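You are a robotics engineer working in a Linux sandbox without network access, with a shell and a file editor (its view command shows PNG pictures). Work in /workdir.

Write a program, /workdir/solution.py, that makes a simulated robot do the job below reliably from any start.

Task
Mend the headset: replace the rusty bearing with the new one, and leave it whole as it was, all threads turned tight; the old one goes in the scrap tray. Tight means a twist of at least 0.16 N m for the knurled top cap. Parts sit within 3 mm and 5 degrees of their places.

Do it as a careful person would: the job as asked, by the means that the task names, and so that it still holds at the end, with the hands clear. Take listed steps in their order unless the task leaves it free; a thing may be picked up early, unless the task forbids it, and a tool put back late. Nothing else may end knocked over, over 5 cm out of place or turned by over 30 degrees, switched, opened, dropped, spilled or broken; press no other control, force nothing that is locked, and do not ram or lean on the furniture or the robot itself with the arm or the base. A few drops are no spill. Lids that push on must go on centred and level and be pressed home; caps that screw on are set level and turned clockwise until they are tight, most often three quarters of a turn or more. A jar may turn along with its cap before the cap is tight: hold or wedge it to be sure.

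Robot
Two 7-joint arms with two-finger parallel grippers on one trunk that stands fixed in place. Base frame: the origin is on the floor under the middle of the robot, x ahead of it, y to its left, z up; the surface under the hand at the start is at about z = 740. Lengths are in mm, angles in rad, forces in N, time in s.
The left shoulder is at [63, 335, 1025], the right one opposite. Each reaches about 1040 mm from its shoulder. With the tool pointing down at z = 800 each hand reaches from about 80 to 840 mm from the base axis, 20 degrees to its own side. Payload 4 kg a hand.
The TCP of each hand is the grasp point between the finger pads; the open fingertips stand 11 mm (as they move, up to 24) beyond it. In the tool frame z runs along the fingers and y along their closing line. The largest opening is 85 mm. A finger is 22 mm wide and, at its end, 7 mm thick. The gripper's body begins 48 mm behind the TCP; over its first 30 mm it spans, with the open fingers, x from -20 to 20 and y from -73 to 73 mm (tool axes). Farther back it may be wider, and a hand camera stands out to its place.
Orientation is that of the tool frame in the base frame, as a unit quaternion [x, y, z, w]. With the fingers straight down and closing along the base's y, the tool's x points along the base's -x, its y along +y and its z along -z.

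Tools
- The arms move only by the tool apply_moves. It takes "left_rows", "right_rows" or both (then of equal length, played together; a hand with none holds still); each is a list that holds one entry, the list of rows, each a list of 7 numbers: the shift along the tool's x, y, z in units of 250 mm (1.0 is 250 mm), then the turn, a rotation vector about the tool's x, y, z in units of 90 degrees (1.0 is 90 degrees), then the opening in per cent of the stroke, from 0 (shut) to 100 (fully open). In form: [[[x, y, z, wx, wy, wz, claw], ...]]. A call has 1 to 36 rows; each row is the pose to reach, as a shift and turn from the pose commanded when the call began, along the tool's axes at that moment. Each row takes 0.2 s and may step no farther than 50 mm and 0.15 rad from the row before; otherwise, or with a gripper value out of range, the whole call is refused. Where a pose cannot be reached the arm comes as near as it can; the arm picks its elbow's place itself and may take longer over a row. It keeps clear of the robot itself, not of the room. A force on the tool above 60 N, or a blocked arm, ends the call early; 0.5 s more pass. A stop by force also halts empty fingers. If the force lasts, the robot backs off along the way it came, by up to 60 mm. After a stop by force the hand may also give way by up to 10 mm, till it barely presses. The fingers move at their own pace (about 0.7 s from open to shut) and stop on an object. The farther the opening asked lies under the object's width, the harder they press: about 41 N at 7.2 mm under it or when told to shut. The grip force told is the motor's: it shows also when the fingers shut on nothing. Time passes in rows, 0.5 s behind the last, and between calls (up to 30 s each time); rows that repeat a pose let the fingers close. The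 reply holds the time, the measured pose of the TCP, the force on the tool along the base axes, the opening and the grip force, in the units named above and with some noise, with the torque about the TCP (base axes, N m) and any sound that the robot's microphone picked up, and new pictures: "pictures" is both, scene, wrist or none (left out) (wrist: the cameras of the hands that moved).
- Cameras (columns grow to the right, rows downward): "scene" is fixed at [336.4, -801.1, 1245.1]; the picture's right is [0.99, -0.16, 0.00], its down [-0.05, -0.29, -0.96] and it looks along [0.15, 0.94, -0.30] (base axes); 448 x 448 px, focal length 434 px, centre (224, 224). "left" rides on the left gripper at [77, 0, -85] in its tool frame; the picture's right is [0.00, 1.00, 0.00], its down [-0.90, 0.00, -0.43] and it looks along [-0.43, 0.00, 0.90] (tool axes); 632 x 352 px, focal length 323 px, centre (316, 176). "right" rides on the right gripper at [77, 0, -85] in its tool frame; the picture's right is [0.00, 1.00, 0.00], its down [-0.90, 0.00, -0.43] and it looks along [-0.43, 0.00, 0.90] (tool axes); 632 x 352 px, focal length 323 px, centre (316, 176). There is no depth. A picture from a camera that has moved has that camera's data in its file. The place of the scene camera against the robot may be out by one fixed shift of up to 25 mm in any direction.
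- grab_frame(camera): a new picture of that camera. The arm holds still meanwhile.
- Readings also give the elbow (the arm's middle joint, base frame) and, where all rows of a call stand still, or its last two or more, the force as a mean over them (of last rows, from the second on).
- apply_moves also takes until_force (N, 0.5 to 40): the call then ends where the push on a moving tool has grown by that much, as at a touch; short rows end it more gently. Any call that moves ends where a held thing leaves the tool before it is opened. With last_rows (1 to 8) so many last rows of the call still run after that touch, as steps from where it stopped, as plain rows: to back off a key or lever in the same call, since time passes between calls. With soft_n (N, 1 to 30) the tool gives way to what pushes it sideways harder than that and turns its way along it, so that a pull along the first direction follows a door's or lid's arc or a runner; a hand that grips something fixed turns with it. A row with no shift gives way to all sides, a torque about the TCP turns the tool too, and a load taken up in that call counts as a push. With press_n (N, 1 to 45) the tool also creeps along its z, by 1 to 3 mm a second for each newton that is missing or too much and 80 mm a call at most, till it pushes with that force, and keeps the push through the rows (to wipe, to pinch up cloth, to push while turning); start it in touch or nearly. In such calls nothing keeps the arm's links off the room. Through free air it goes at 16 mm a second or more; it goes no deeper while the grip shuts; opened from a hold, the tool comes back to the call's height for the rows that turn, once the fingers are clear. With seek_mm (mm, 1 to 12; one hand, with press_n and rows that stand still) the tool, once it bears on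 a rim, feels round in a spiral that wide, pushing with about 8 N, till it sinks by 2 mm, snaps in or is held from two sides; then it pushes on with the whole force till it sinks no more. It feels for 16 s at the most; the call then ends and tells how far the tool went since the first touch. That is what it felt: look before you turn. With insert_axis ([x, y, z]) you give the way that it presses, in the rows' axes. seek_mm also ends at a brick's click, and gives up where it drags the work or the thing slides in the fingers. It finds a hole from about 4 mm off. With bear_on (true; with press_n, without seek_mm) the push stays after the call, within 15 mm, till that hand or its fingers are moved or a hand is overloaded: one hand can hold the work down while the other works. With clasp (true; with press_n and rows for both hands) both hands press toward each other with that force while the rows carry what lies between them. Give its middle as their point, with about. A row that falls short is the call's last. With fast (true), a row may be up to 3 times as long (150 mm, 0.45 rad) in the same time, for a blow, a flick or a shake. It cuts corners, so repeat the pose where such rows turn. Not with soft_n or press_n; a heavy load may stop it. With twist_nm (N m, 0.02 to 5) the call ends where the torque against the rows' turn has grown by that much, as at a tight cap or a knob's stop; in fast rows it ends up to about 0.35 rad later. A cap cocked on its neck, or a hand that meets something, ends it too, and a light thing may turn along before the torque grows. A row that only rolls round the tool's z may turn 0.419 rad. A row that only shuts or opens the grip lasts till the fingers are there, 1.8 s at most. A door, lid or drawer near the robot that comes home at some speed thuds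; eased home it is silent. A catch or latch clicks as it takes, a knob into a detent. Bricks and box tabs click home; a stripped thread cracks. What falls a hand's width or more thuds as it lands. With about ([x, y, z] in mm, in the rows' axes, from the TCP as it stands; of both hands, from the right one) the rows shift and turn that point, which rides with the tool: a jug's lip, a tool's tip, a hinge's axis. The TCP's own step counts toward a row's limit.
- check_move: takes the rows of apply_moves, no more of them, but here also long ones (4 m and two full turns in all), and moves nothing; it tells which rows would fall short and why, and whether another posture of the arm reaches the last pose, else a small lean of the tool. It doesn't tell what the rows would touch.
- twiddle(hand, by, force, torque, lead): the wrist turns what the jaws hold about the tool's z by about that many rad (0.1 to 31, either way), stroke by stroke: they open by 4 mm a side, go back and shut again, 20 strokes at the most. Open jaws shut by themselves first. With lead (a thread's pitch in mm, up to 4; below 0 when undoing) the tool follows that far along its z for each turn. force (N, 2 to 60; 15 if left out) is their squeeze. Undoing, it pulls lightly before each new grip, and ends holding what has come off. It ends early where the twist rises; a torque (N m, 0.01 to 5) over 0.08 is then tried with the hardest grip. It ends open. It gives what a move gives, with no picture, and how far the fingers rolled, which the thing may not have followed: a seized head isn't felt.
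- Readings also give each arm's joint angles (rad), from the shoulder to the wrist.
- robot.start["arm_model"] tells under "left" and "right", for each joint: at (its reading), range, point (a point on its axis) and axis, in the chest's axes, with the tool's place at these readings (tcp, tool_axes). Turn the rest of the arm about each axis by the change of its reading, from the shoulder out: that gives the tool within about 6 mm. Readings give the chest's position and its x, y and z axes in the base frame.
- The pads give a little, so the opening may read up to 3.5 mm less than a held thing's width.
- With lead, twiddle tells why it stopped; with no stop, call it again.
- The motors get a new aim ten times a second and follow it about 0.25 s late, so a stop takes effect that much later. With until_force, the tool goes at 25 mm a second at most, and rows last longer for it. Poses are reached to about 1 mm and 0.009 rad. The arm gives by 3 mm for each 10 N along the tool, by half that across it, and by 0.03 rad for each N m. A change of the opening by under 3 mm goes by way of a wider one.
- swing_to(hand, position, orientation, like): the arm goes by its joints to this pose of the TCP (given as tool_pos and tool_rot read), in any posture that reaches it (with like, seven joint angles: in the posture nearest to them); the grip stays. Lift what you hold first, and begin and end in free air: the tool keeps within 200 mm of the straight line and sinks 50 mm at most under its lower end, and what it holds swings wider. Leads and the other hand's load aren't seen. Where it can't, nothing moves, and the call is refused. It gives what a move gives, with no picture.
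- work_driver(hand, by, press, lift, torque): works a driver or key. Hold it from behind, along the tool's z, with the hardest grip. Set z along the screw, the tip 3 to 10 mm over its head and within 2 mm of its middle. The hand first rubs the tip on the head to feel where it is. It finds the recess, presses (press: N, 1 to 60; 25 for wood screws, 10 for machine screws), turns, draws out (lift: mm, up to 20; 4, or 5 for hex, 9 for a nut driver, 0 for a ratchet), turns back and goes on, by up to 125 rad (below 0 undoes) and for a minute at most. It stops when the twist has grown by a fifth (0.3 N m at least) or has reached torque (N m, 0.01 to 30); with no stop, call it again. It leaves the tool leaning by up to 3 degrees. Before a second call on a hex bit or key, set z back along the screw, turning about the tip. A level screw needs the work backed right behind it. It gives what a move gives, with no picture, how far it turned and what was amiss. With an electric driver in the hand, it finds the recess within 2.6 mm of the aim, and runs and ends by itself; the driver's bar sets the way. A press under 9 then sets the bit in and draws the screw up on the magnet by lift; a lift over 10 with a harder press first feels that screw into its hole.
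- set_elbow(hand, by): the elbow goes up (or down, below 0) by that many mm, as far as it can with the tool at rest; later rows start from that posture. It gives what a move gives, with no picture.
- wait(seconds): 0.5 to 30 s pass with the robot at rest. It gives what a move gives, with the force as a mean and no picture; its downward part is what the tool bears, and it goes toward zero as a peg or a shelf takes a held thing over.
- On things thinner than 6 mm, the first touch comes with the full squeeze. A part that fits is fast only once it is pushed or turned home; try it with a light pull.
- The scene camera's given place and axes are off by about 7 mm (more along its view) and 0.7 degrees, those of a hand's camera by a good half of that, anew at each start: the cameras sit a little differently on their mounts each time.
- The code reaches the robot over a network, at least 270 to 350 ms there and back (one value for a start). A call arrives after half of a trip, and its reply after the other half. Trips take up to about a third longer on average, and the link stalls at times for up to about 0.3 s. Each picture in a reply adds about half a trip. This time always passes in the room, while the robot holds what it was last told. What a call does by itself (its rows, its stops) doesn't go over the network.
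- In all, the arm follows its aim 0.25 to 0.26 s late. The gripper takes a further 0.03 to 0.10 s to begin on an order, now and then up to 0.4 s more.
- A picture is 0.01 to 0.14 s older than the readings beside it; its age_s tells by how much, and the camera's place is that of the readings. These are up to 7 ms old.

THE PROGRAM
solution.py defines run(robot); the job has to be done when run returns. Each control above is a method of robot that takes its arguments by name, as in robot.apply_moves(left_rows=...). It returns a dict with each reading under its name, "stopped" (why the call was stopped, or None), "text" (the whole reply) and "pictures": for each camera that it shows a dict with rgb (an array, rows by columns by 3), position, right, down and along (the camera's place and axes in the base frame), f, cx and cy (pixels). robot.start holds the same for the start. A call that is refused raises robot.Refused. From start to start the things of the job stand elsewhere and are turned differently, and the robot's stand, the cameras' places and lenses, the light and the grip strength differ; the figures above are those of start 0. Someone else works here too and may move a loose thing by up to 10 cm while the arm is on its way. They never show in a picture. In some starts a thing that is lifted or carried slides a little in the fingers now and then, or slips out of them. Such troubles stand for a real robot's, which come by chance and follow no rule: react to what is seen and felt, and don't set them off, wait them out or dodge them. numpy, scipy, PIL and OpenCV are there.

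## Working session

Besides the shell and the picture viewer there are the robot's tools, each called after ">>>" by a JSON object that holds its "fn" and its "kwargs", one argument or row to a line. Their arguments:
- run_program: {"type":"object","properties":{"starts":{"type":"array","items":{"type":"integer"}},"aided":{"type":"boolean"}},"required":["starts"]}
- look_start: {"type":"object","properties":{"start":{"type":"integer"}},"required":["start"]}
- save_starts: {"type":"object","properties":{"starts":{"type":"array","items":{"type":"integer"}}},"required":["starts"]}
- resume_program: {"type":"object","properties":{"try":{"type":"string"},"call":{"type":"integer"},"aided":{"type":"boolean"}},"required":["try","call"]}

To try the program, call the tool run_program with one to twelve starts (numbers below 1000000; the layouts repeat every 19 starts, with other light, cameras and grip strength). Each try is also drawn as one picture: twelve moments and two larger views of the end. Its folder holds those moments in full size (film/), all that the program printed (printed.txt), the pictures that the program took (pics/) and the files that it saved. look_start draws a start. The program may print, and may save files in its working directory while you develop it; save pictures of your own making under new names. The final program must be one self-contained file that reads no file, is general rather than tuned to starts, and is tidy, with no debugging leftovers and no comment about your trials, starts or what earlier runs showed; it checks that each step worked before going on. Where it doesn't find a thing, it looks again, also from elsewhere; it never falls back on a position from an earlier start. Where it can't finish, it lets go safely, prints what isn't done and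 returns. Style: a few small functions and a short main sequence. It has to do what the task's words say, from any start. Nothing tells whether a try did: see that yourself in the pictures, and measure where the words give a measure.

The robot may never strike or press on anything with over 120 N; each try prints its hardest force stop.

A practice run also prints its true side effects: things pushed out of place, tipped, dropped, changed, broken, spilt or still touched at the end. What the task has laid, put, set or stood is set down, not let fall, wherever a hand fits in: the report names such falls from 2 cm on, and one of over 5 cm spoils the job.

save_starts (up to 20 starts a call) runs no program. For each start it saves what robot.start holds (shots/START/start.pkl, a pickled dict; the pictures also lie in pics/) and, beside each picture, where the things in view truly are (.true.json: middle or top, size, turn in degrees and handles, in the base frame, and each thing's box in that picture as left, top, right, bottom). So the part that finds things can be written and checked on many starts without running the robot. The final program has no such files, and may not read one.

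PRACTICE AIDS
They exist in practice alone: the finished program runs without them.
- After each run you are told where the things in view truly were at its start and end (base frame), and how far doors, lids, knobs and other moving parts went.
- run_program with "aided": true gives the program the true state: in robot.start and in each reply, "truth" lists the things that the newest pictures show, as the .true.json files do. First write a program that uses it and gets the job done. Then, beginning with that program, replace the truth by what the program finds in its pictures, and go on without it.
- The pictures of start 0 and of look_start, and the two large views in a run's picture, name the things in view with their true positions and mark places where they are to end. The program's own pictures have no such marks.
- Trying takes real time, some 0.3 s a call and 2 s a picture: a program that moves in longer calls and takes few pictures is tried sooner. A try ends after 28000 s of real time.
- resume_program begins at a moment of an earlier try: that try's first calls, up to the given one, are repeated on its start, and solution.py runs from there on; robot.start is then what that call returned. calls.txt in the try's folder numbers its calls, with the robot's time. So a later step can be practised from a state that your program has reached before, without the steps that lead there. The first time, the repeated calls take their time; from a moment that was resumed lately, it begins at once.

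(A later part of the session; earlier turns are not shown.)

```bash
cd /workdir; sed -n 1,520p dev/main.py
```

```text
"""Swap the rusty bearing of a scooter headset, guided by the right hand's camera and by touch.

Lengths are in mm and angles in degrees. Heights count from the top of the kit's mat.
The pose of a part is (x, y, z, tilt about x, tilt about y) of the middle of its underside;
that of a hand is (x, y, z, yaw, lean about the closing line).
"""
import contextlib
import itertools
from dataclasses import dataclass, field

import cv2
import numpy as np
from scipy.optimize import least_squares
from scipy.spatial.transform import Rotation as Rot

BENCH, TRAY_FLOOR, PEDESTAL, HOLDER_TOP, STEERER_TOP = -12, 4, 10, 14, 276
LOW, HIGH = 70, 320                # heights at which the hand travels
YAW = -20                          # of the working hand, clear of the wrist's stop
STEM, THREAD = 10, 4               # lengths of the cap's stem, and of the part of it that screws in
FEELER = 32.5                      # opening at which the fingertips pass the steerer, but not the parts on it
TIGHT = 0.16                       # N m

# In the kit's frame: the steerer is the origin, and the deck runs along y.
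HOLDER_BEARING = -128.8            # direction in which the cap's holder stands
GROUND = (-290, -325), (95, 640)   # corners of the mat with its margin, where a lost part is sought
LANE, FRONT = (-145, 0), (-15, -165)  # where the hand goes up and down, and where it passes round the fork
SPOTS = [(-150, -210), (-180, 120), (-180, 185), (-80, -205), (-200, -50), (-205, 30), (-115, 120)]
LOOKOUTS = [(-150, 0, 240, YAW, 0), (-190, 180, 210, YAW, 0), (-170, -170, 210, YAW, 0), (-150, 90, 90, YAW, -25),
            (-150, 280, 90, YAW, -25), (10, -130, 200, -270, 0), (-150, 280, 150, -290, 0), (-80, -100, HIGH, YAW, -20),
            (-120, -150, 250, -120, 0), (-150, 130, HIGH, YAW, -20)]
# The steerer, the down tube, the deck, its prop, and the bench beyond the mat: x, y from, y to, radius, bottom, top.
OBSTACLES = [(0, 0, 0, 25, 0, 295), (0, 0, 70, 25, 100, 215), (0, 70, 140, 25, 50, 165), (0, 150, 560, 54, 48, 95),
             (0, 440, 440, 55, 0, 50), (170, -100, 560, 60, 0, 200)]
SHOE = (0, 0, 0, 32, 0, 12)        # under the fork

# Balls round the hand, in the tool's frame: x, y, z, radius.
HAND = np.array([(0, s * y, z, r) for s in (-1, 1) for y, z, r in ((30, 12, 11), (38, -15, 14), (48, -50, 22))]
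                + [(0, 0, -z, 42) for z in (100, 150, 200, 250, 300)] + [(-38, 0, -90, 24), (77, 0, -90, 22)]
                + [(58, y, -141, 22) for y in (-25, 25)])
SHOULDER, ARM, WRIST = (62, -335, 1025), 725, 310  # the right arm's reach, and how far its wrist is behind the TCP
POSTURE = [0, 0.5, -0.5, 1.2, 0.3, 1.7, 2]         # joint angles far from the stops, in rad

# Ranges of hue, saturation and brightness (that of the mat is 1).
COLOURS = dict(wood=(20, 45, 0.3, 0.7, 0.8, 3), red=(-12, 9, 0.5, 1, 0.7, 4), teal=(150, 195, 0.4, 1, 0.3, 4),
               orange=(10, 27, 0.62, 1, 0.9, 4), gold=(29, 52, 0.56, 1, 0.8, 4), blue=(205, 238, 0.35, 1, 0.4, 4),
               brown=(5, 30, 0.25, 0.7, 0.25, 1.25), black=(-30, 330, 0, 0.45, 0, 0.62),
               steel=(-30, 330, 0, 0.36, 0, 9), light=(-30, 330, 0, 0.3, 1.15, 9),
               silver=[(-30, 330, 0, 0.3, 1.2, 9), (-10, 45, 0.08, 0.3, 0.8, 9)])

WHOLE, NEAR, FAR = 0, 1, -1        # the half of a circle that shows, as seen from the camera


class Stuck(Exception):
    """A step that could not be done."""


@dataclass
class Shape:
    colour: str
    face: tuple                    # radius and height of a circle that has the colour
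    edges: list                    # radius, height and visible half of each sharp circle
    least: float = 0.3             # the score that tells it from other things
    tint: float = 0.0              # extra weight on changes of colour, for a thing that mirrors the room


@dataclass(eq=False)
class Part:
    name: str
    width: float
    height: float
    seat: float                    # height of its underside in the headset
    bite: float                    # how far below its top the fingertips can reach there
    shape: Shape
    fallen: Shape = None           # what to look for in a search, if not that shape
    pose: np.ndarray = None        # where it is known to lie, off the steerer
    flipped: bool = False
    balks: int = 0                 # times that it met something too soon when set down
    searches: int = 0              # times that it was sought everywhere in vain
    missed: list = field(default_factory=list)  # grasps that did not get it
    sought: list = field(default_factory=list)  # places and yaws of close looks that did not show it

    @property
    def top(self):
        return self.seat + self.height


def tube(colour, outer, inner, height):
    return Shape(colour, ((outer + inner) / 2, height),
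                 [(outer, height - 0.5, FAR), (outer, 0.5, NEAR), (inner, height - 0.5, NEAR), (inner, 0.5, FAR)])


HOLDER = Shape('wood', (9.5, 14), [(13, 14, WHOLE), (5.85, 12.5, WHOLE)])
STEERER = Shape('steel', (9, 0), [(13.5, -0.5, WHOLE), (3.7, -0.5, WHOLE)])
CAP = Shape('light', (12, 13), [(17.6, 13, WHOLE)], 0.43)
FALLEN_CAP = Shape('silver', CAP.face, CAP.edges + [(17.8, 0, NEAR)], 0.45, 6)
CLAMP = Shape('teal', (17.2, 22), [(18.95, 21.5, FAR), (14.65, 20.25, WHOLE), (14, 1.75, FAR)])
COVER = Shape('black', (19, 8), [(22.8, 0, NEAR), (22.5, 6.8, FAR), (14.7, 10, NEAR), (14.4, 5.2, FAR)], 0.35)
BEARING = Shape('steel', (17.6, 7), [(18.85, 7, WHOLE), (16.5, 7, WHOLE), (14.85, 6.5, NEAR), (20.2, 6.5, FAR)], 0.43)


def vec(*values):
    return np.array(values, float)


def wrap(angle, middle=0.0):
    return (angle - middle + 180) % 360 - 180 + middle


def heading(way):
    return np.degrees(np.arctan2(way[1], way[0]))


def towards(angle):
    return vec(np.cos(np.radians(angle)), np.sin(np.radians(angle)))


def apart(a, b):
    """Distance on the level between points or poses."""
    return np.linalg.norm(a[..., :2] - b[..., :2], axis=-1)


def near(point, radius):
    return lambda poses: apart(poses, point) < radius


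def raised(pose, z):
    return np.r_[pose[:2], max(pose[2], z), pose[3:]]


def tilt_of(poses):
    tilts = np.asarray(poses)[..., 3:]
    return Rot.from_rotvec(np.concatenate([tilts, 0 * tilts[..., :1]], -1), degrees=True)


# ---------------------------------------------------------------- seeing

class View:
    """A picture of the hand camera, with the camera's true mount allowed for."""

    def __init__(self, picture, floor, mount):
        self.picture, self.floor = picture, floor
        self.centre = vec(picture['cx'], picture['cy'])
        self.rgb = np.asarray(picture['rgb'], np.float32)
        self.slopes, self.masks = {}, {}
        soft = cv2.GaussianBlur(self.rgb, (0, 0), 0.7)
        bright = soft.max(2)
        grey = soft[(soft.min(2) > 0.75 * bright) & (bright > 55) & (bright < 135)]
        self.hsv = cv2.cvtColor(soft / (np.median(grey, 0) if len(grey) else np.float32(90)), cv2.COLOR_RGB2HSV)
        self.hsv[..., 0] = wrap(self.hsv[..., 0], 150)
        self.remount(mount)

    def remount(self, mount):
        axes = np.array([self.picture[k] for k in ('right', 'down', 'along')], float).T
        self.origin = vec(*self.picture['position']) - (0, 0, self.floor) + axes @ mount[:3]
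        self.axes = axes @ Rot.from_rotvec(mount[3:], degrees=True).as_matrix()

    def project(self, points):
        d = (points - self.origin) @ self.axes
        return d[..., :2] / np.maximum(d[..., 2:], 1) * self.picture['f'] + self.centre

    def on_level(self, pixels, z):
        rays = np.c_[(pixels - self.centre) / self.picture['f'], np.ones(len(pixels))] @ self.axes.T
        return self.origin + rays * (z - self.origin[2]) / np.minimum(rays[:, 2:], -0.05)

    def mask(self, colour):
        if colour not in self.masks:
            fits = [np.all((self.hsv >= ranges[:, 0]) & (self.hsv <= ranges[:, 1]), 2)
                    for ranges in np.reshape(COLOURS[colour], (-1, 3, 2))]
            self.masks[colour] = np.any(fits, 0).astype(np.float32)
        return self.masks[colour]

    def slope(self, blur, tint):
        if (blur, tint) not in self.slopes:
            soft = cv2.GaussianBlur(np.sqrt(self.rgb + 4), (0, 0), blur)
            soft = np.dstack([soft, tint * np.clip(soft[..., 0] - soft[..., 2], -0.5, 1.5)]) if tint else soft
            self.slopes[blur, tint] = [cv2.Sobel(soft, cv2.CV_32F, dx, 1 - dx) * blur / 8 for dx in (1, 0)]
        return self.slopes[blur, tint]

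    def blob(self, colour, z):
        """The largest patch of a colour, as points at height z."""
        count, labels, stats, _ = cv2.connectedComponentsWithStats(self.mask(colour).astype(np.uint8))
        if count < 2:
            return np.zeros((0, 3))
        return self.on_level(np.argwhere(labels == 1 + stats[1:, 4].argmax())[:, ::-1] + 0.5, z)


def sample(image, pixels):
    pixels = (pixels - 0.5).astype(np.float32)
    return np.concatenate([cv2.remap(image, pixels[i:i + 30000], None, cv2.INTER_LINEAR)
                           for i in range(0, len(pixels), 30000)])


def circles(sizes, poses, count):
    """Points, outward and forward directions of circles (radius, height) on a part at each pose."""
    out = np.tile(np.c_[towards(np.arange(count) * 360 / count).T, np.zeros(count)], (len(sizes), 1))
    radius, height = np.repeat([size[:2] for size in sizes], count, 0).T
    turn = tilt_of(poses).as_matrix().transpose(0, 2, 1)
    points = out * radius[:, None] + np.outer(height, (0, 0, 1))
    return points @ turn + poses[:, None, :3], out @ turn, np.cross((0, 0, 1), out) @ turn


def colour_score(view, shape, poses):
    """How much of the shape's face has its colour, for each pose; none of it if the face is seen edge-on."""
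    points, out, forward = circles([shape.face], poses, 16)
    sight = view.origin - points[:, 0]
    shows = np.sum(np.cross(out[:, 0], forward[:, 0]) * sight, 1) > 0.38 * np.linalg.norm(sight, axis=1)
    return sample(view.mask(shape.colour), view.project(points)).mean(1) * shows


def edge_score(view, shape, poses, blur, count=48):
    """How well the picture's edges follow the shape's circles, from 0 to 1, for each pose."""
    points, out, forward = circles(shape.edges, poses, count)
    pixels = view.project(points)
    way = view.project(points + 0.1 * forward) - pixels
    way /= np.linalg.norm(way, axis=-1, keepdims=True) + 1e-9
    gx, gy = (sample(slope, pixels) for slope in view.slope(blur, shape.tint))
    across = np.linalg.norm(gx * way[..., 1:] - gy * way[..., :1], axis=-1)
    along = np.linalg.norm(gx * way[..., :1] + gy * way[..., 1:], axis=-1)
    edge = np.maximum(across - along, 0)
    side = np.repeat([e[2] for e in shape.edges], count)
    facing = np.sum(out * (view.origin - points), -1) / np.linalg.norm(view.origin - points, axis=-1)
    weight = np.where(side == WHOLE, 1, np.clip(side * facing * 10 + 0.1, 0, 1))
    return np.sum(weight * edge / (edge + 0.6), 1) / np.sum(weight, 1)


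def refine(views, shape, pose, free):
    """Climb to the best pose along the free directions. Gives the pose and its score."""
    steps, size = np.array(list(itertools.product((0, -1, 1), repeat=len(free)))) @ np.array(free, float), 0.5
    for _ in range(60):
        scores = np.mean([edge_score(view, shape, pose + size * steps, 1.0) for view in views], 0)
        pose = pose + size * steps[scores.argmax()]
        size /= 1 if scores.argmax() else 2
        if size < 0.05:
            break
    return pose, scores.max() * np.mean([colour_score(view, shape, pose[None])[0] for view in views]) ** 0.5


def shortlist(views, shape, poses, blur, count, keep):
    colour = colour_score(views[-1], shape, poses) if len(poses) else np.zeros(0)
    poses, weight = poses[colour > 0.3], colour[colour > 0.3] ** 0.5
    scores = [sum(edge_score(view, shape, poses[i:i + 2000], blur, count) for view in views)
              for i in range(0, len(poses), 2000)]
    return poses[np.argsort(-np.concatenate([[], *scores]) * weight)[:keep]]


def best_fit(views, shape, poses, free=np.eye(5)[:2]):
    """The best pose that can be climbed to from any of many, and its score."""
    poses = shortlist(views, shape, shortlist(views, shape, poses, 2.0, 14, 400), 1.0, 36, 4)
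    return max((refine(views, shape, pose, free) for pose in poses), key=score_of, default=(None, 0.0))


def score_of(found):
    return found[1]


def places(view, rest, where):
    """Poses within a region, two pixels apart, that have the same rest: a height and two tilts."""
    rows, columns = view.rgb.shape[:2]
    points = view.on_level(np.mgrid[0:columns:2, 0:rows:2].reshape(2, -1).T, rest[0])
    points = points[where(points)]
    return np.c_[points, np.tile(rest[1:], (len(points), 1))]


def detect(view, shape, rest, where):
    """The best pose of a shape that rests in a known way within a region, and its score."""
    return best_fit([view], shape, places(view, rest, where))


def rim_depth(shape, tilt):
    return shape.edges[0][0] * np.sin(np.radians(tilt))


def leaning(view, shape, tilts, where):
    """Poses within a region in which a shape leans with its rim on the mat."""
    return np.concatenate([places(view, (rim_depth(shape, tilt), *tilt * towards(way)), where)
                           for tilt in tilts for way in range(0, 360, 24)])


def triangulate(views, shape, where):
    """The best pose of a shape that lies flat, or else leans, and its score."""
    flat = max((best_fit(views, shape, places(views[-1], (z, 0, 0), where))
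                for z in (BENCH, 0, TRAY_FLOOR, PEDESTAL, HOLDER_TOP)), key=score_of)
    pose, score = best_fit(views, shape, leaning(views[-1], shape, (17, 30, 45), where), np.diag((1, 1, 1, 3, 3)))
    tilt = np.linalg.norm(pose[3:]) if score > flat[1] + 0.03 else 0
    return (pose, score) if 8 < tilt < 65 and pose[2] > rim_depth(shape, tilt) - 3 else flat


def lug_heading(view, pose):
    """Direction in which the clamp's two lugs point."""
    angles = np.arange(0, 360, 0.5)
    points = circles([(r, h) for r in (25, 27, 29) for h in (14, 17, 20)], pose[None], len(angles))[0]
    teal = sample(view.mask('teal'), view.project(points)).reshape(-1, len(angles)).mean(0)
    rough = angles[np.argmax([teal[abs(wrap(angles - a)) < 20].sum() for a in angles])]
    close = abs(wrap(angles - rough)) < 35
    return rough + np.average(wrap(angles - rough)[close], weights=teal[close] + 1e-9)


def spot_tray(view):
    red = view.blob('red', 15)
    if len(red) < 500:
        return None
    middle, sides, _ = cv2.minAreaRect(red[:, :2].astype(np.float32))
    return vec(*middle) if 75 < min(sides) < 125 and 100 < max(sides) < 160 else None


# ---------------------------------------------------------------- moving

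def attitude(yaw, lean=0.0):
    return Rot.from_euler('ZY', (yaw, 180 + lean), degrees=True)


def backed(pose, distance):
    """A hand's pose, drawn back along the fingers."""
    return np.r_[pose[:3] - attitude(*pose[3:]).apply((0, 0, distance)), pose[3:]]


def reach(gap):
    """How far the fingertips stand beyond the TCP at an opening."""
    return np.sqrt(57.15 ** 2 - (gap / 2 - 5) ** 2) - 32.8


class Hand:
    """One arm, moved through poses in the base frame, with its gripper rolled by a fixed angle."""

    def __init__(self, robot, side, roll=0.0):
        self.robot, self.side = robot, side
        self.roll = Rot.from_euler('z', roll, degrees=True)
        self.floor = 740.0 - BENCH
        self.mount = np.zeros(6)
        self.goal = vec(0, 0, 0, roll, 0)
        self.resync(robot.start)

    def read(self, reply):
        self.reply, self.stopped = reply, reply['stopped']
        self.pos = vec(*reply[self.side + '_tool_pos']) - (0, 0, self.floor)
        self.rot = Rot.from_quat(reply[self.side + '_tool_rot'])
        self.opening = reply[self.side + '_opening']

    def resync(self, reply, gap=None):
        """Take the measured pose for the commanded one."""
        self.read(reply)
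        _, across, along = (self.rot * self.roll.inv()).as_matrix().T
        yaw = wrap(heading(across) - 90, self.goal[3])
        self.goal = vec(*self.pos, yaw, heading((-along[2], -along[:2] @ towards(yaw))))
        self.aim, self.aim_rot, self.gain = self.pos, self.rot, 0.9
        self.gap = self.opening if gap is None else gap

    def send(self, poses, **options):
        back, turns = self.aim_rot.inv(), [attitude(*p[3:]) * self.roll for p in poses]
        rows = [[*back.apply(p[:3] - self.aim) / 250, *(back * turn).as_rotvec(degrees=True) / 90,
                 min(self.gap / 0.85, 100)] for p, turn in zip(poses, turns)]
        self.read(self.robot.apply_moves(**{self.side + '_rows': [np.array(rows).tolist()]}, **options))
        self.goal, off = poses[-1], (turns[-1].inv() * self.rot).as_rotvec()
        if self.stopped or np.linalg.norm(self.pos - self.goal[:3]) > 6 or np.linalg.norm(off) > 0.07:
            self.resync(self.reply, self.gap)
            return False
        self.aim = self.goal[:3] + self.gain * (self.pos - self.goal[:3])
        self.aim_rot, self.gain = turns[-1] * Rot.from_rotvec(self.gain * off), 0.35
        return True

    def move(self, *poses, gap=None, step=40.0, hold=0, pictures='none', **options):
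        """Go straight through poses, which keep what they leave out. Tells whether the hand got there."""
        self.gap = self.gap if gap is None else gap
        path = [self.goal]
        for pose, size in zip(poses, np.broadcast_to(step, len(poses))):
            pose = np.r_[pose, path[-1][len(pose):]]
            way = pose - path[-1]
            count = np.ceil(max(np.linalg.norm(way[:3]) / size, np.linalg.norm(way[3:]) / 7.6) - 0.01)
            path += list(np.linspace(path[-1], pose, int(count) + 1)[1:])
        path, shortfalls = (path[1:] or path) + [path[-1]] * hold, 0
        while path:
            now = list(itertools.takewhile(lambda p: abs(p[3] - self.goal[3]) < 140, path[:36]))
            if not self.send(now, pictures='none' if path[len(now):] else pictures, **options):
                shortfalls += 1
                rest = np.array(path[np.linalg.norm(np.array(now) - self.goal, axis=1).argmin():])
                if self.stopped or shortfalls > 2 or np.any(np.abs(rest[0] - self.goal) > (25, 25, 25, 5, 5)):
                    return False
                path = list(rest)
            else:
                path = path[len(now):]
        return True

    def stand_by(self, pose):
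        """Rise to a pose in free air, and there undo a half turn of the shoulder, which would run it into its stop."""
        self.move(raised(self.goal, HIGH), pose)
        reply, side = self.reply, self.side
        if reply[side + '_joint angles'][1] < 0:
            with contextlib.suppress(self.robot.Refused):
                self.resync(self.robot.swing_to(hand=side, position=reply[side + '_tool_pos'],
                                                orientation=reply[side + '_tool_rot'], like=POSTURE), self.gap)

    def shift(self, way, **options):
        return self.move(self.goal[:3] + way, **options)

    def settle(self, pose):
        """Come at a pose from above till the hand is right there."""
        for _ in range(4):
            if apart(self.pos, pose) < 0.9 and abs(self.pos[2] - pose[2]) < 0.4:
                return
            self.move(raised(pose, pose[2] + 2), pose)

    def grip(self, gap, **options):
        self.move(gap=gap, hold=2, **options)

    def holds(self, part):
        return self.gap < part.width - 5 and abs(self.opening - part.width) < 2.5

    def stay(self, pictures='none', **options):
        rows = [[0, 0, 0, 0, 0, 0, min(self.gap / 0.85, 100)]] * 2
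        self.resync(self.robot.apply_moves(**{self.side + '_rows': [rows]}, pictures=pictures, **options), self.gap)

    def view(self):
        if self.side not in (self.reply.get('pictures') or {}):
            self.stay(pictures='wrist')
        return View(self.reply['pictures'][self.side], self.floor, self.mount)


# ---------------------------------------------------------------- the job

class Job:
    def __init__(self, robot):
        self.robot, self.hand, self.helper = robot, Hand(robot, 'right'), Hand(robot, 'left', roll=-90)
        self.cap = Part('top cap', 36, 13, 278, 12, CAP, FALLEN_CAP)
        self.clamp = Part('clamp', 38.5, 22, 256, 24, CLAMP)
        self.orange = Part('orange spacer', 35.5, 10, 246, 9.6, tube('orange', 17.9, 14.9, 10))
        self.gold = Part('gold spacer', 35.5, 10, 236, 9.6, tube('gold', 17.9, 14.9, 10))
        self.cover = Part('dust cover', 44.5, 11, 225, 16, COVER)
        self.ring = Part('compression ring', 35.5, 5, 224, 4.6, tube('blue', 17.9, 14.8, 5))
        self.rusty = Part('rusty bearing', 40, 7, 217, 4.6, tube('brown', 20.3, 14.9, 7))
        self.new = Part('new bearing', 40, 7, 217, 4.6, BEARING)
        self.stack = [self.ring, self.cover, self.gold, self.orange, self.clamp]
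        self.parts = [self.rusty, self.new, *self.stack, self.cap]
        self.axis = self.holder = self.tray = None
        self.yaw = 0.0                 # of the kit
        self.lugs = self.lugs_home = 90.0  # where the clamp's lugs point, and where they did at first
        self.lugs_held = 180.0         # the same against the hand's yaw
        self.middle = 0.0              # of the fingers, along the tool's y
        self.held = np.zeros(3)        # underside of the held part, in the tool's frame
        self.held_tilt = 0.0           # about the closing line

    # ---- getting about

    def in_kit(self, x, y):
        return self.axis + x * towards(self.yaw) + y * towards(self.yaw + 90)

    def kit_xy(self, points):
        return (points[..., :2] - self.axis) @ np.array([towards(self.yaw), towards(self.yaw + 90)]).T

    def over(self, xy, z, yaw=YAW):
        """The hand's pose that has the middle of its fingers over a point."""
        return vec(*(xy[:2] - self.middle * towards(yaw + 90)), z, yaw, 0)

    def clearance(self, pose, obstacles=OBSTACLES):
        """Room between obstacles and the hand at a pose."""
        balls = attitude(*pose[3:]).apply(HAND[:, :3]) + pose[:3]
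        (x, y), z = self.kit_xy(balls).T, balls[:, 2]
        return min((np.hypot(np.maximum(np.hypot(x - x0, y - np.clip(y, y0, y1)) - radius, 0), z - np.clip(z, bottom, top))
                    - HAND[:, 3]).min() for x0, y0, y1, radius, bottom, top in obstacles)

    def awkwardness(self, pose):
        """How unfit a pose is: near the frame, out of reach, leaning, or turned far."""
        wrist = backed(pose, WRIST)[:3] + (0, 0, self.hand.floor)
        return (3 * max(15 - self.clearance(pose), 0) + 3 * max(np.linalg.norm(wrist - SHOULDER) - ARM, 0)
                + abs(pose[4]) / 3 + abs(pose[3] - YAW) / 100 + 30 * (abs(pose[3] + 160) > 155))

    def detour(self, start, goal):
        """The plainest way round the frame that has room."""
        def way(*vias):
            poses = [vec(*self.in_kit(*via), max(start[2], goal[2]), goal[3], 0) for via in vias]
            return [start, *(np.r_[pose[:3], start[3], 0] for pose in poses[:1]), *poses, goal]

        def room(poses):
            return min(20, *(self.clearance(p) for a, b in zip(poses, poses[1:]) for p in np.linspace(a, b, 15)))
        return max((way(), way(LANE), way(FRONT), way(LANE, FRONT), way(FRONT, LANE)), key=room)

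    def route(self, start, goal):
        """The way between two poses: over the frame when high, round it when low, and up or down in the lane."""
        def overhead(pose):
            return pose[2] > HIGH - 30 or apart(pose, self.axis) < 15
        if apart(start, goal) < 8 and np.abs(start - goal)[3:].max() < 5:
            return []
        if overhead(goal):
            return [raised(start, HIGH), raised(goal, HIGH)] if overhead(start) else self.route(goal, start)[::-1]
        if not overhead(start):
            return self.detour(raised(start, LOW), raised(goal, LOW))
        lane = vec(*self.in_kit(*LANE), max(goal[2], LOW), goal[3], 0)
        return [raised(start, HIGH), raised(lane, HIGH), *self.detour(lane, raised(goal, LOW))]

    def travel(self, goal, **options):
        """Go to a pose, and feel the way over the last stretch if that ends close by the frame."""
        route = self.route(self.hand.goal, goal)
        if len(route) > 1 and goal[2] < HIGH - 30 and self.clearance(goal) < 12:
            return (self.hand.move(*route[:-1], gap=options.get('gap'))
                    and self.hand.move(goal, until_force=8, **options))
        return self.hand.move(*route, goal, **options)

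    def look_from(self, pose, gap=None):
        self.travel(pose, gap=gap, hold=1, pictures='wrist')
        return self.hand.view()

    # ---- finding the kit

    def survey(self):
        self.stow_helper()
        self.holder = self.look_for('holder', self.spot_holder)
        self.set_axis(self.look_for('top cap', self.spot_cap))
        self.tray = self.look_for('scrap tray', spot_tray)
        self.hand.stand_by(vec(470, -170, 430, 0, 0))
        self.calibrate()
        while not self.locate(self.new):
            print('Looking again for the new bearing.')
        self.sight_cap()

    def stow_helper(self):
        self.helper.stand_by(vec(430, 590, 450, 20, 0))

    def look_for(self, name, finder):
        """Look from where the hand is, and then from high over the bench, till the finder gives something."""
        found = finder(self.hand.view())
        for x, y in ((450, -60), (450, -240), (450, 140), (330, 140), (330, -60)):
```

```bash
cd /workdir; sed -n 520,1100p dev/main.py
```

```text
        for x, y in ((450, -60), (450, -240), (450, 140), (330, 140), (330, -60)):
            if found is None:
                self.hand.move(raised(self.hand.goal, HIGH), vec(x, y, 430, 0, 0), hold=1, pictures='wrist')
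                found = finder(self.hand.view())
        if found is None:
            raise Stuck(f'the {name} is not to be seen')
        return found

    def spot_holder(self, view):
        pose, score = detect(view, HOLDER, (0, 0, 0), near(view.origin, 700))
        return pose if score > 0.45 else None

    def spot_cap(self, view):
        teal = view.blob('teal', self.clamp.top - 8)
        if len(teal) < 60 or abs(apart(teal.mean(0), self.holder) - 167) > 50:
            return None
        pose, score = detect(view, CAP, (self.cap.seat, 0, 0), near(teal.mean(0), 35))
        return pose if score > 0.35 else None

    def set_axis(self, pose):
        self.axis = pose[:2]
        self.yaw = wrap(heading(self.holder[:2] - self.axis) - HOLDER_BEARING)

    def calibrate(self):
        """Find the camera's true mount from views of the holder, and the mat's height by touching that."""
        hand, views = self.hand, []
        self.travel(self.over(self.holder, 110))
        for x, y, z, yaw in [(0, 0, 110, 0), (45, -15, 165, 0), (-60, -35, 125, 0), (20, 30, 85, 0), (0, 0, 65, 0),
                             (0, 0, 65, -90), (-45, -15, 145, -90), (-40, -30, 145, -180), (0, 0, 65, -180)]:
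            hand.move(self.over(self.holder[:2] + self.in_kit(x, y) - self.axis, z, YAW + yaw), hold=2, pictures='wrist')
            view = hand.view()
            pose, score = detect(view, HOLDER, (0, 0, 0), near(self.holder, 30))
            if score > 0.45:
                views.append((view, view.project(pose[:3] + (0, 0, HOLDER_TOP))))
        if len(views) < 6:
            raise Stuck('the camera could not be calibrated')
        self.solve_mount(views)
        hand.move(self.over(self.holder, 65), gap=14)
        if hand.move(self.over(self.holder, 46), self.over(self.holder, 22), step=(5, 1.5), until_force=3):
            raise Stuck('the holder was not felt')
        hand.floor = self.helper.floor = hand.floor + hand.pos[2] - reach(14) - HOLDER_TOP
        hand.resync(hand.reply)
        self.helper.resync(hand.reply)
        self.solve_mount(views)

    def solve_mount(self, views):
        def errors(x):
            for view, _ in views:
                view.floor = self.hand.floor
                view.remount(x[:6])
            seen = [view.project(vec(*x[6:], HOLDER_TOP)) - pixel for view, pixel in views]
            return np.r_[np.ravel(seen) / 0.3, x[:3] / 8, x[3:6] / 0.6]
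        best = least_squares(errors, np.r_[self.hand.mount, self.holder[:2]], loss='soft_l1').x
        self.hand.mount, self.holder = best[:6], best[6:]

    def sight_cap(self):
        """Measure the steerer's axis on the cap, from two sides, and how the clamp is turned."""
        for _ in range(3):
            views = [self.look_from(self.over(self.axis, HIGH, yaw), gap=60) for yaw in (YAW, -90)]
            seen = [detect(view, CAP, (self.cap.seat, 0, 0), near(self.axis, 25)) for view in views]
            if min(score for _, score in seen) > 0.35 and apart(seen[0][0], seen[1][0]) < 1.5:
                self.set_axis((seen[0][0] + seen[1][0]) / 2)
                self.lugs = self.lugs_home = lug_heading(views[1], vec(*self.axis, self.clamp.seat, 0, 0))
                return
            self.set_axis(self.look_for('top cap', self.spot_cap))
        raise Stuck('the top cap could not be measured')

    def follow_kit(self, view):
        """See that the steerer stands where it did, and go by its new place if not. Tells whether it has moved."""
        tops = [(STEERER, STEERER_TOP), (CAP, self.cap.seat), (CAP, self.cap.seat + THREAD)]
        for radius in (2, 110):
            pose, score = max((detect(view, shape, (z, 0, 0), near(self.axis, radius)) for shape, z in tops),
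                              key=score_of)
            if score > (0.3 if radius == 2 else 0.55):
                way = pose[:2] - self.axis
                if np.linalg.norm(way) < 3:
                    return False
                self.axis, self.holder = self.axis + way, self.holder + way
                return True
        return False

    # ---- finding a loose part

    def neighbours(self, part):
        """Places of the other things that are known to lie about."""
        return [p.pose[:2] for p in self.parts if p.pose is not None and p is not part]

    def note_pose(self, part, view, pose):
        part.pose = pose
        if part is self.clamp:
            self.lugs = lug_heading(view, pose)

    def confirm(self, part, view):
        """Tells whether the part lies as it is thought to, and corrects its place."""
        pose, score = detect(view, part.shape, part.pose[2:], near(part.pose, 6))
        if score > part.shape.least:
            self.note_pose(part, view, pose)
        return score > part.shape.least

    def locate(self, part):
        """See how a loose part lies, looking round for it if need be. Tells whether it was found."""
        if part.pose is not None:
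            if not part.missed and self.confirm(part, self.look_from(self.approach(part), gap=part.width + 14)):
                return True
            if self.examine(part, part.pose):
                return True
        for x, y, *pose in LOOKOUTS:
            view, wrong = self.look_from(vec(*self.in_kit(x, y), *pose), gap=85), []
            for _ in range(2):
                guess = self.guess(part, view, wrong)
                if guess is None:
                    break
                if self.examine(part, guess):
                    return True
                wrong.append(guess)
        part.searches += 1
        if part.searches == 3:
            raise Stuck(f'the {part.name} is not to be seen')
        return False

    def guess(self, part, view, wrong):
        """The likeliest place of a part in a picture taken from afar."""
        def where(poses):
            inside = np.all((self.kit_xy(poses) > GROUND[0]) & (self.kit_xy(poses) < GROUND[1]), 1)
            free = [apart(poses, place) > 18 for place in self.neighbours(part) + wrong + [self.axis]]
            return np.all(free + [inside, apart(poses, view.origin) < 400], 0)
        shape = part.fallen or part.shape
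        pose, score = detect(view, shape, (0, 0, 0), where)
        if score < shape.least:
            tilted = best_fit([view], shape, leaning(view, shape, [33], where))
            pose, score = tilted if tilted[1] > shape.least else (pose, score)
        return pose if score > 0.7 * shape.least else None

    def vantage(self, part, place):
        """Two poses side by side from which the camera has a free view of a place, from a new side if it can."""
        def pair(yaw, back):
            return [self.over(place[:2] - back * towards(yaw) + side * towards(yaw + 90), 100, yaw) for side in (-50, 50)]

        def cost(poses):
            below_camera = [np.r_[pose[:2] - 50 * towards(pose[3]), 60, pose[3:]] for pose in poses]
            stale = sum(apart(place, old) < 30 and abs(wrap(poses[0][3] - old[2])) < 70 for old in part.sought)
            return sum(map(self.awkwardness, poses + below_camera)) + apart(poses[0], place) / 100 + 15 * stale
        return min((pair(yaw, back) for yaw in YAW - 45 * np.arange(7) for back in (0, 45, 80)), key=cost)

    def examine(self, part, guess):
        """Look closely at a place, from two sides. Tells whether the part is there, and notes how it lies."""
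        vantage = self.vantage(part, guess)
        if min(map(self.clearance, vantage)) < -5:
            return False
        views = [self.look_from(pose, gap=85) for pose in vantage]

        def where(poses):
            return np.all([apart(poses, guess) < 25] + [apart(poses, place) > 8 for place in self.neighbours(part)], 0)
        shape = part.fallen or part.shape
        pose, score = triangulate(views, shape, where)
        if score < shape.least:
            part.pose = None
            part.sought.append(np.r_[guess[:2], vantage[0][3]])
            return False
        part.flipped = part is self.cap and pose[2] < STEM - 3 and not pose[3:].any()
        self.note_pose(part, views[-1], pose)
        return True

    # ---- in the hand

    def note_hold(self, part, pose):
        """Note how a part that has just been gripped at a pose sits in the fingers."""
        hand = self.hand
        self.held = hand.rot.inv().apply(pose[:3] - hand.pos)
        self.held[1], self.held_tilt = self.middle, pose[3:] @ towards(hand.goal[3] + 90) - hand.goal[4]
        if part is self.clamp:
            self.lugs_held = self.lugs - hand.goal[3]
        part.pose, part.missed, part.sought = None, [], []

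    def close_on(self, part, pose):
        self.hand.grip(part.width - 10)
        if self.hand.holds(part):
            self.note_hold(part, pose)
        return self.hand.holds(part)

    def held_at(self):
        return self.hand.pos + self.hand.rot.apply(self.held)

    def holds_above(self, part, z):
        return self.hand.holds(part) and self.held_at()[2] > z

    def check_hold(self, part):
        """See where the part sits in the fingers: at the noted depth and tilt, unless it has plainly slid."""
        hand, shape = self.hand, part.shape
        view, (x, y, z) = hand.view(), np.c_[hand.rot.as_matrix().T, np.zeros((3, 2))]
        noted = np.r_[self.held_at(), (hand.goal[4] + self.held_tilt) * y[:2]]
        sight, pivot = np.r_[noted[:3] - view.origin, 0, 0] / 70, np.r_[-x[:3] * part.height / 28, 2 * y[:2]]
        grid = noted + np.mgrid[-6:6:0.8, -0.8:0.9:0.8, -14:6:1.0].reshape(3, -1).T @ np.array([x, y, z])
        pose, score = best_fit([view], shape, grid, [x, y, sight])
        tilted = max((best_fit([view], shape, grid + k * pivot, [x, y, sight, pivot]) for k in (-7, -2.5, 2.5, 7)),
                     key=score_of)
        if tilted[1] > max(score + 0.055, 0.45):
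            pose = tilted[0]
            self.held_tilt = pose[3:] @ y[:2] - hand.goal[4]
        elif score < 0.3:
            return
        elif abs((pose - noted) @ z) < 1.7:
            pose, _ = refine([view], shape, pose + (pose - noted) @ z * (0.7 * x - z), [x, y])
        self.held = hand.rot.inv().apply(pose[:3] - hand.pos)
        if part is self.clamp:
            self.lugs_held = lug_heading(view, pose) - hand.goal[3]

    def carrying(self, part, xy, z):
        """The hand's pose that has the held part as upright as it can, with its underside at a point."""
        yaw = wrap(self.lugs_home - self.lugs_held, -155) if part is self.clamp else YAW
        turn = (yaw, np.clip(-self.held_tilt, *(-28, 36) if part is self.cap else (-20, 20)))
        return vec(*(vec(*xy[:2], z) - attitude(*turn).apply(self.held)), *turn)

    def turn_over(self, part):
        """Pass an upside-down part to the left hand, face to face, which sets it down right way up."""
        hand, helper, rest = self.hand, self.helper, self.free_spot(part, (-170, 45))
        self.travel(vec(self.axis[0] - 160, -20, 210, -90, 0))
        if hand.move(vec(*hand.goal[:4], 90), hold=1, pictures='wrist') and hand.holds(part):
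            self.check_hold(part)
            taking = vec(*self.held_at() + (0, reach(part.width) - part.height - 1, 0), 90, 90)
            helper.move(taking + (0, 110, 150, 0, -60), taking + (0, 40, 0, 0, 0), gap=part.width + 18)
            helper.move(taking, step=5, until_force=6)
            helper.grip(part.width - 10)
            (hand if helper.holds(part) else helper).grip(part.width + 18)
            hand.shift((0, -60, 0), step=15)
        hand.move(self.over(self.in_kit(-150, -200), 220))
        hand.resync(self.robot.set_elbow(hand='right', by=300), hand.gap)
        if helper.holds(part):
            helper.move(vec(*rest, 200, 90, 0), vec(*rest, 55))
            helper.move(vec(*rest, 15), step=2.5, until_force=3)
            if helper.holds(part):
                part.pose = vec(*rest, STEM * (part is self.cap), 0, 0)
            helper.grip(part.width + 14)
            part.flipped = False
        self.stow_helper()

    # ---- on the bench

    def grasp_for(self, part):
        """The hand's pose to grip a loose part in: clear of all else, and as upright as may be."""
        across = heading(part.pose[3:]) + vec(-90, 90) if part.pose[3:].any() else []
        yaws = self.lugs + vec(180, 0) if part is self.clamp else np.r_[across, YAW - 45 * np.arange(7)]
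        things = [SHOE] + [(x, y, y, 21, 0, 20) for x, y in self.kit_xy(np.array(self.neighbours(part) + [self.holder]))
                           if apart(vec(x, y), self.kit_xy(part.pose)) > 15]

        def pose_at(yaw, lean):
            middle = part.pose[:3] + tilt_of(part.pose).apply((0, 0, part.height / 2))
            z = min(part.pose[2], middle[2] - 3)
            slant = np.sin(np.radians(lean))
            tips = vec(*middle[:2] - 13 * slant * towards(yaw), z + 0.1 + 11 * abs(slant))
            tips[2] -= 0 if z < 5 else 3 if part is self.cap else 5
            return np.r_[tips - attitude(yaw, lean).apply((0, self.middle, reach(part.width))), yaw, lean]

        def cost(pose):
            missed = sum(np.abs(pose - other)[3:].max() < 10 for other in part.missed)
            crowded = max(4 - self.clearance(pose, things), 0) + max(15 - self.clearance(backed(pose, 50)), 0)
            askew = abs(part.pose[3:] @ towards(pose[3]))
            return self.awkwardness(pose) + crowded + 12 * missed + 1.5 * askew
        poses = [pose_at(yaw, lean) for yaw in wrap(yaws, -160) for lean in (0, 15, -15, 28, -28, 40)]
        poses = [pose for pose in poses if self.clearance(pose) > -10]
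        if not poses:
            raise Stuck(f'the hand has no room to pick up the {part.name}')
        return min(poses, key=cost)

    def approach(self, part):
        return backed(self.grasp_for(part), 50)

    def pick_up(self, part):
        """Grip a part that lies loose. Tells whether it is held."""
        hand = self.hand
        if not self.locate(part):
            return False
        grasp = self.grasp_for(part)
        self.travel(backed(grasp, 50), gap=part.width + 14)
        if hand.move(grasp, step=5, until_force=8):
            hand.settle(grasp)
        if not (np.linalg.norm(hand.pos - grasp[:3]) < 7 and self.close_on(part, part.pose)):
            part.missed.append(grasp)
            hand.grip(part.width + 14)
        hand.move(backed(hand.goal, 50), step=20)
        return hand.holds(part)

    def set_down(self, part, xy, z, aimed=False):
        """Lower the held part till it rests at about height z, and let go. Tells whether it lies there."""
        hand = self.hand
        hover = z + 15 + STEM * (part is self.cap) + abs(self.held_tilt) / 4
        self.travel(self.carrying(part, xy, hover), hold=1, pictures='wrist' if aimed else 'none')
        if aimed and hand.holds(part):
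            self.check_hold(part)
        if hand.holds(part):
            hand.move(self.carrying(part, xy, hover - 4), self.carrying(part, xy, z - 14), step=(5, 3), until_force=3)
        if self.holds_above(part, z + 11 + abs(self.held_tilt) / 6):
            part.balks += 1
            self.check_hold(part)
            return False
        if not hand.holds(part):
            return False
        part.pose = vec(*self.held_at()[:2], z, 0, 0)
        hand.grip(part.width + 12)
        hand.shift((0, 0, 50), hold=1, pictures='wrist')
        return self.confirm(part, hand.view())

    def free_spot(self, part, *wishes):
        spots = [spot for spot in (self.in_kit(*s) for s in [*wishes, *SPOTS])
                 if all(apart(spot, place) > 55 for place in self.neighbours(part)) and apart(spot, self.tray) > 110]
        if not spots:
            raise Stuck(f'there is no room for the {part.name}')
        return spots[part.balks // 2 % len(spots)]

    def park(self, part):
        """Put the held part by: the cap in its holder, the cover on a spacer, where its rim can be gripped deep."""
        if part is self.cap:
            done = self.set_down(part, self.holder, HOLDER_TOP, aimed=True)
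            self.middle = self.held[1] if done and not self.held_tilt else self.middle
            return done
        if part is self.cover and abs(self.held_tilt) < 20 and not np.any(self.gold.pose[2:]):
            return self.set_down(part, self.gold.pose, 6, aimed=True)
        return self.set_down(part, self.free_spot(part), 0)

    def find_tray(self):
        self.look_from(self.over(self.tray - 45 * towards(self.yaw) - 105 * towards(self.yaw + 90), 170))
        self.tray = self.look_for('scrap tray', spot_tray)

    def scrap(self, part):
        """Lay the held part in the near half of the tray. Tells whether it is seen to lie there."""
        place = self.tray + 20 * towards(heading(SHOULDER[:2] - self.tray))
        laid = self.set_down(part, place, TRAY_FLOOR)
        self.find_tray()
        return laid and apart(part.pose, self.tray) < 30

    # ---- at the steerer

    def probe(self, yaw):
        """Lower the fingertips along the steerer till they touch, and give the height of what they are on."""
        hand = self.hand
        if abs(hand.opening - FEELER) > 1.2:
            hand.grip(FEELER + 15)
            hand.grip(FEELER)
        opening = hand.opening
        hand.move(self.over(self.axis, 210 + reach(FEELER), yaw), step=4, until_force=5)
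        wedged = hand.opening > opening + 0.8
        return hand.pos[2] - reach(FEELER) + 2.3 * wedged

    def feel_top(self, part):
        """Press on whatever is uppermost round the steerer, and give its height."""
        hand, yaw = self.hand, -90 if part is self.clamp else YAW
        view = self.look_from(self.over(self.axis, HIGH + 2, yaw), gap=FEELER)
        if self.follow_kit(view):
            view = self.look_from(self.over(self.axis, HIGH + 2, yaw))
        top = self.probe(yaw)
        if top > part.top + 2 + THREAD * (part is self.cap):  # a finger may only have grazed the steerer
            hand.move(self.over(self.axis, hand.goal[2] + 4, yaw))
            top = self.probe(yaw)
        if part is self.clamp and top > part.top - 2.5:
            self.lugs = lug_heading(view, vec(*self.axis, top - part.height, 0, 0))
        return top

    def straddle(self, part, tips):
        """Open the fingers, which rest on the part, and lower them round it till their tips are at a height."""
        hand = self.hand
        yaw = wrap(self.lugs + 180, -160) if part is self.clamp else YAW
        pose = self.over(self.axis, tips + reach(part.width), wrap(yaw + 180, -160) if abs(yaw + 160) > 150 else yaw)
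        hand.shift((0, 0, 2), gap=part.width + 14, hold=2)
        hand.move(raised(pose, hand.goal[2]))
        if hand.move(pose, step=5, until_force=8):
            hand.settle(pose)

    def clear_steerer(self, part):
        self.hand.grip(part.width + 14)
        self.hand.move(raised(self.hand.goal, HIGH), step=20)

    def lift_off(self, part):
        return self.hand.move(raised(self.hand.goal, HIGH), step=5, until_force=20) and self.hand.holds(part)

    def take_off(self, part, top):
        """Lift a part, whose top has been felt at a height, off the steerer. Tells whether it is held."""
        top = part.top if top < part.top + 2.5 else top
        self.straddle(part, top - part.bite)
        part.flipped = False
        gripped = self.unscrew() if part is self.cap else self.close_on(part, vec(*self.axis, top - part.height, 0, 0))
        if gripped and self.lift_off(part):
            return True
        self.clear_steerer(part)
        return False

    def unscrew(self):
        """Undo the cap by a turn and a half at a time. Tells whether it has come off and is held."""
        hand, cap = self.hand, self.cap
        for turns in range(5):
            reply = self.robot.twiddle(hand='right', by=-9.4, lead=-1.0, force=30)
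            hand.resync(reply, gap=cap.width - 10)
            if hand.holds(cap):
                self.note_hold(cap, vec(*self.axis, hand.pos[2] - reach(cap.width) + 2, 0, 0))
                return True
            hand.move(self.over(self.axis, cap.top - cap.bite + reach(cap.width)), gap=cap.width + 14)
            hand.settle(hand.goal)
        return False

    def enter(self, part, rim):
        """Ease the held part past the top of the steerer, feeling for the way in if it bears on that."""
        hand = self.hand
        inside = rim - (THREAD / 2 + 0.3 if part is self.cap else 5)
        hand.move(self.carrying(part, self.axis, rim + 3), self.carrying(part, self.axis, inside - 4),
                  step=(5, 1.5), until_force=4)
        if self.holds_above(part, inside):
            hand.shift((0, 0, -8), step=1.5, until_force=4)
        if self.holds_above(part, inside):
            hand.stay(press_n=8, seek_mm=2.5, insert_axis=hand.rot.inv().apply((0, 0, -1)).tolist())
        return hand.holds(part) and self.held_at()[2] < inside

    def put_on(self, part):
        """Thread the held part over the steerer, down to its seat. Tells whether it sits there."""
        hand, is_cap = self.hand, part is self.cap
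        rim, seat = STEERER_TOP + STEM * is_cap, part.seat + THREAD * is_cap
        self.look_from(raised(self.carrying(part, self.axis, rim + 15), HIGH))
        if not hand.holds(part):
            return False
        self.check_hold(part)
        if abs(self.held_tilt) > 5:
            return False
        entered = self.enter(part, rim)
        for slack in (1, 10, 10):
            if entered and self.holds_above(part, seat + slack):
                hand.move(self.carrying(part, self.held_at(), seat - 3), step=4, until_force=4 if is_cap else 9)
        if not entered or self.holds_above(part, seat + 10):
            if hand.holds(part) and self.lift_off(part):
                self.park(part)
            return False
        set_down = hand.holds(part)
        self.clear_steerer(part)
        seated = abs(self.feel_top(part) - seat - part.height) < 2
        self.clear_steerer(part)
        return set_down and seated

    def take(self, part):
        """Get hold of a part: where it is known to lie, or on the steerer, or wherever it has fallen."""
        if part.pose is None:
            top = self.feel_top(part)
            if top > part.top - 2.5:
                return self.take_off(part, top)
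            self.clear_steerer(part)
        return self.pick_up(part)

    def bring(self, part, place):
        """Take a part from wherever it is and place it, starting over when it is lost or doesn't go."""
        for _ in range(16):
            if not (self.hand.holds(part) or self.take(part)):
                continue
            if abs(self.held_tilt) > 5 and (part.flipped or place != self.park):
                self.park(part)
            elif part.flipped:
                self.turn_over(part)
            elif place(part):
                return
        raise Stuck(f'the {part.name} could not be put in its place')

    def square_clamp(self):
        """Turn the clamp on the steerer till its lugs point as they did at first."""
        hand, clamp = self.hand, self.clamp
        for allowed in (1.5, 1.5, 2, 2.5, 3, 3.5):
            self.feel_top(clamp)
            error = wrap(self.lugs_home - self.lugs)
            if abs(error) > allowed:
                self.straddle(clamp, clamp.seat + 5)
                hand.grip(clamp.width - 10)
                hand.move(hand.goal + (0, 0, 0, error, 0), hold=1)
            self.clear_steerer(clamp)
            if abs(error) <= allowed:
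                return
        raise Stuck('the clamp could not be turned into line')

    def is_tight(self):
        """Twist the cap, which is between the fingers, and tell whether it stands the twist asked for."""
        hand = self.hand
        hand.grip(0)
        yaw = hand.goal[3]
        hand.move(hand.goal + (0, 0, 0, -30, 0), twist_nm=TIGHT * 1.25)
        return bool(hand.stopped) and hand.holds(self.cap) and yaw - hand.goal[3] < 20

    def tighten(self):
        """Screw the cap down till it is home and tight; one that has jammed on the way is put on anew."""
        hand, cap, stopped = self.hand, self.cap, False
        for _ in range(12):
            top = self.feel_top(cap)
            home = abs(top - cap.top) < 1.3
            if top < cap.top - 2.5 or (stopped and not home):
                self.bring(cap, self.put_on)
                stopped = False
                continue
            self.straddle(cap, cap.seat + 2 if stopped else max(top - 11, cap.seat + 3))
            tight = stopped and self.is_tight()
            if not stopped:
                hand.resync(self.robot.twiddle(hand='right', by=9.4, lead=1.0, force=20, torque=TIGHT * 1.55))
            stopped = not stopped and bool(hand.stopped)
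            self.clear_steerer(cap)
            if tight:
                return
        raise Stuck('the top cap could not be tightened')

    def withdraw(self):
        """Set down whatever is still held, and take the hand clear of the work."""
        for part in self.parts:
            if part.pose is None and self.hand.holds(part) and self.clearance(self.hand.goal) > 0:
                self.set_down(part, self.free_spot(part), 0)
        self.hand.grip(max(self.hand.gap, 60))
        if self.axis is not None:
            self.travel(self.over(self.in_kit(*LANE), HIGH + 80))


def run(robot):
    job = Job(robot)
    steps = [('find the kit', job.survey, ())]
    steps += [(f'take off the {part.name}', job.bring, (part, job.park)) for part in [job.cap] + job.stack[::-1]]
    steps += [('find the scrap tray', job.find_tray, ()), ('scrap the rusty bearing', job.bring, (job.rusty, job.scrap))]
    steps += [(f'put on the {part.name}', job.bring, (part, job.put_on)) for part in [job.new] + job.stack]
    steps += [('square the clamp', job.square_clamp, ()), ('put on the top cap', job.bring, (job.cap, job.put_on)),
              ('tighten the top cap', job.tighten, ())]
    for done, (_, step, arguments) in enumerate(steps):
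        try:
            step(*arguments)
        except (Stuck, robot.Refused) as trouble:
            print(f'Stopped, as {trouble}. Not done:', ', '.join(name for name, *_ in steps[done:]))
            break
    job.withdraw()
```

```bash
cd /workdir; cat > dev/an37.py <<'E'
import json,glob,collections,numpy as np
R=[]
for f in sorted(glob.glob('runs/037_start*/ins.txt')):
    L=[json.loads(l) for l in open(f)]
    print(f,len(L))
    for r in L: r['run']=f[5:17]; R.append(r)
for part in ('compression ring','dust cover'):
  for name in 'ABCD':
    for e in (0.7,1.2):
        S=[r for r in R if r['part']==part and r['name']==name and abs(np.hypot(*r['err'])-e)<0.2]
        if not S: continue
        print(part[:8],name,e,'n',len(S),'entered',sum(r['entered'] for r in S),'first',sum(r['entered'] and len(r['steps'])==1 for r in S),'deep',sum(r['deep'][2]<256 and r['entered'] for r in S),'lost',sum(not r['holds'] for r in S),'tilt>5',sum(abs(r['tilt'])>5 for r in S),'slide>1.5',sum(np.linalg.norm(r['slide'])>1.5 for r in S),'dt %.1f'%np.mean([r['dt'] for r in S]))
E
python3 dev/an37.py
```

```text
runs/037_start101/ins.txt 40
runs/037_start102/ins.txt 40
runs/037_start103/ins.txt 40
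runs/037_start104/ins.txt 40
runs/037_start105/ins.txt 40
runs/037_start107/ins.txt 40
runs/037_start112/ins.txt 40
runs/037_start113/ins.txt 40
runs/037_start117/ins.txt 40
runs/037_start118/ins.txt 40
runs/037_start119/ins.txt 40
runs/037_start128/ins.txt 13
compress A 0.7 n 35 entered 35 first 29 deep 34 lost 0 tilt>5 2 slide>1.5 4 dt 8.7
compress A 1.2 n 34 entered 34 first 16 deep 32 lost 0 tilt>5 5 slide>1.5 7 dt 12.3
compress B 0.7 n 35 entered 35 first 25 deep 35 lost 0 tilt>5 1 slide>1.5 1 dt 8.0
compress B 1.2 n 34 entered 34 first 10 deep 34 lost 0 tilt>5 5 slide>1.5 2 dt 8.9
compress C 0.7 n 35 entered 33 first 14 deep 33 lost 0 tilt>5 2 slide>1.5 2 dt 15.8
compress C 1.2 n 35 entered 31 first 10 deep 31 lost 1 tilt>5 0 slide>1.5 2 dt 18.7
compress D 0.7 n 35 entered 35 first 16 deep 35 lost 0 tilt>5 0 slide>1.5 3 dt 9.5
compress D 1.2 n 34 entered 34 first 5 deep 33 lost 0 tilt>5 4 slide>1.5 5 dt 14.4
dust cov A 0.7 n 22 entered 22 first 14 deep 22 lost 1 tilt>5 0 slide>1.5 0 dt 9.8
dust cov A 1.2 n 22 entered 22 first 4 deep 19 lost 0 tilt>5 4 slide>1.5 3 dt 16.6
dust cov B 0.7 n 22 entered 22 first 15 deep 22 lost 0 tilt>5 0 slide>1.5 0 dt 9.7
dust cov B 1.2 n 22 entered 19 first 7 deep 19 lost 0 tilt>5 2 slide>1.5 2 dt 13.8
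dust cov C 0.7 n 22 entered 20 first 8 deep 20 lost 0 tilt>5 0 slide>1.5 1 dt 17.5
dust cov C 1.2 n 22 entered 19 first 6 deep 18 lost 0 tilt>5 1 slide>1.5 0 dt 23.5
dust cov D 0.7 n 22 entered 22 first 6 deep 22 lost 0 tilt>5 0 slide>1.5 0 dt 11.4
dust cov D 1.2 n 22 entered 22 first 3 deep 22 lost 0 tilt>5 0 slide>1.5 0 dt 15.8
```

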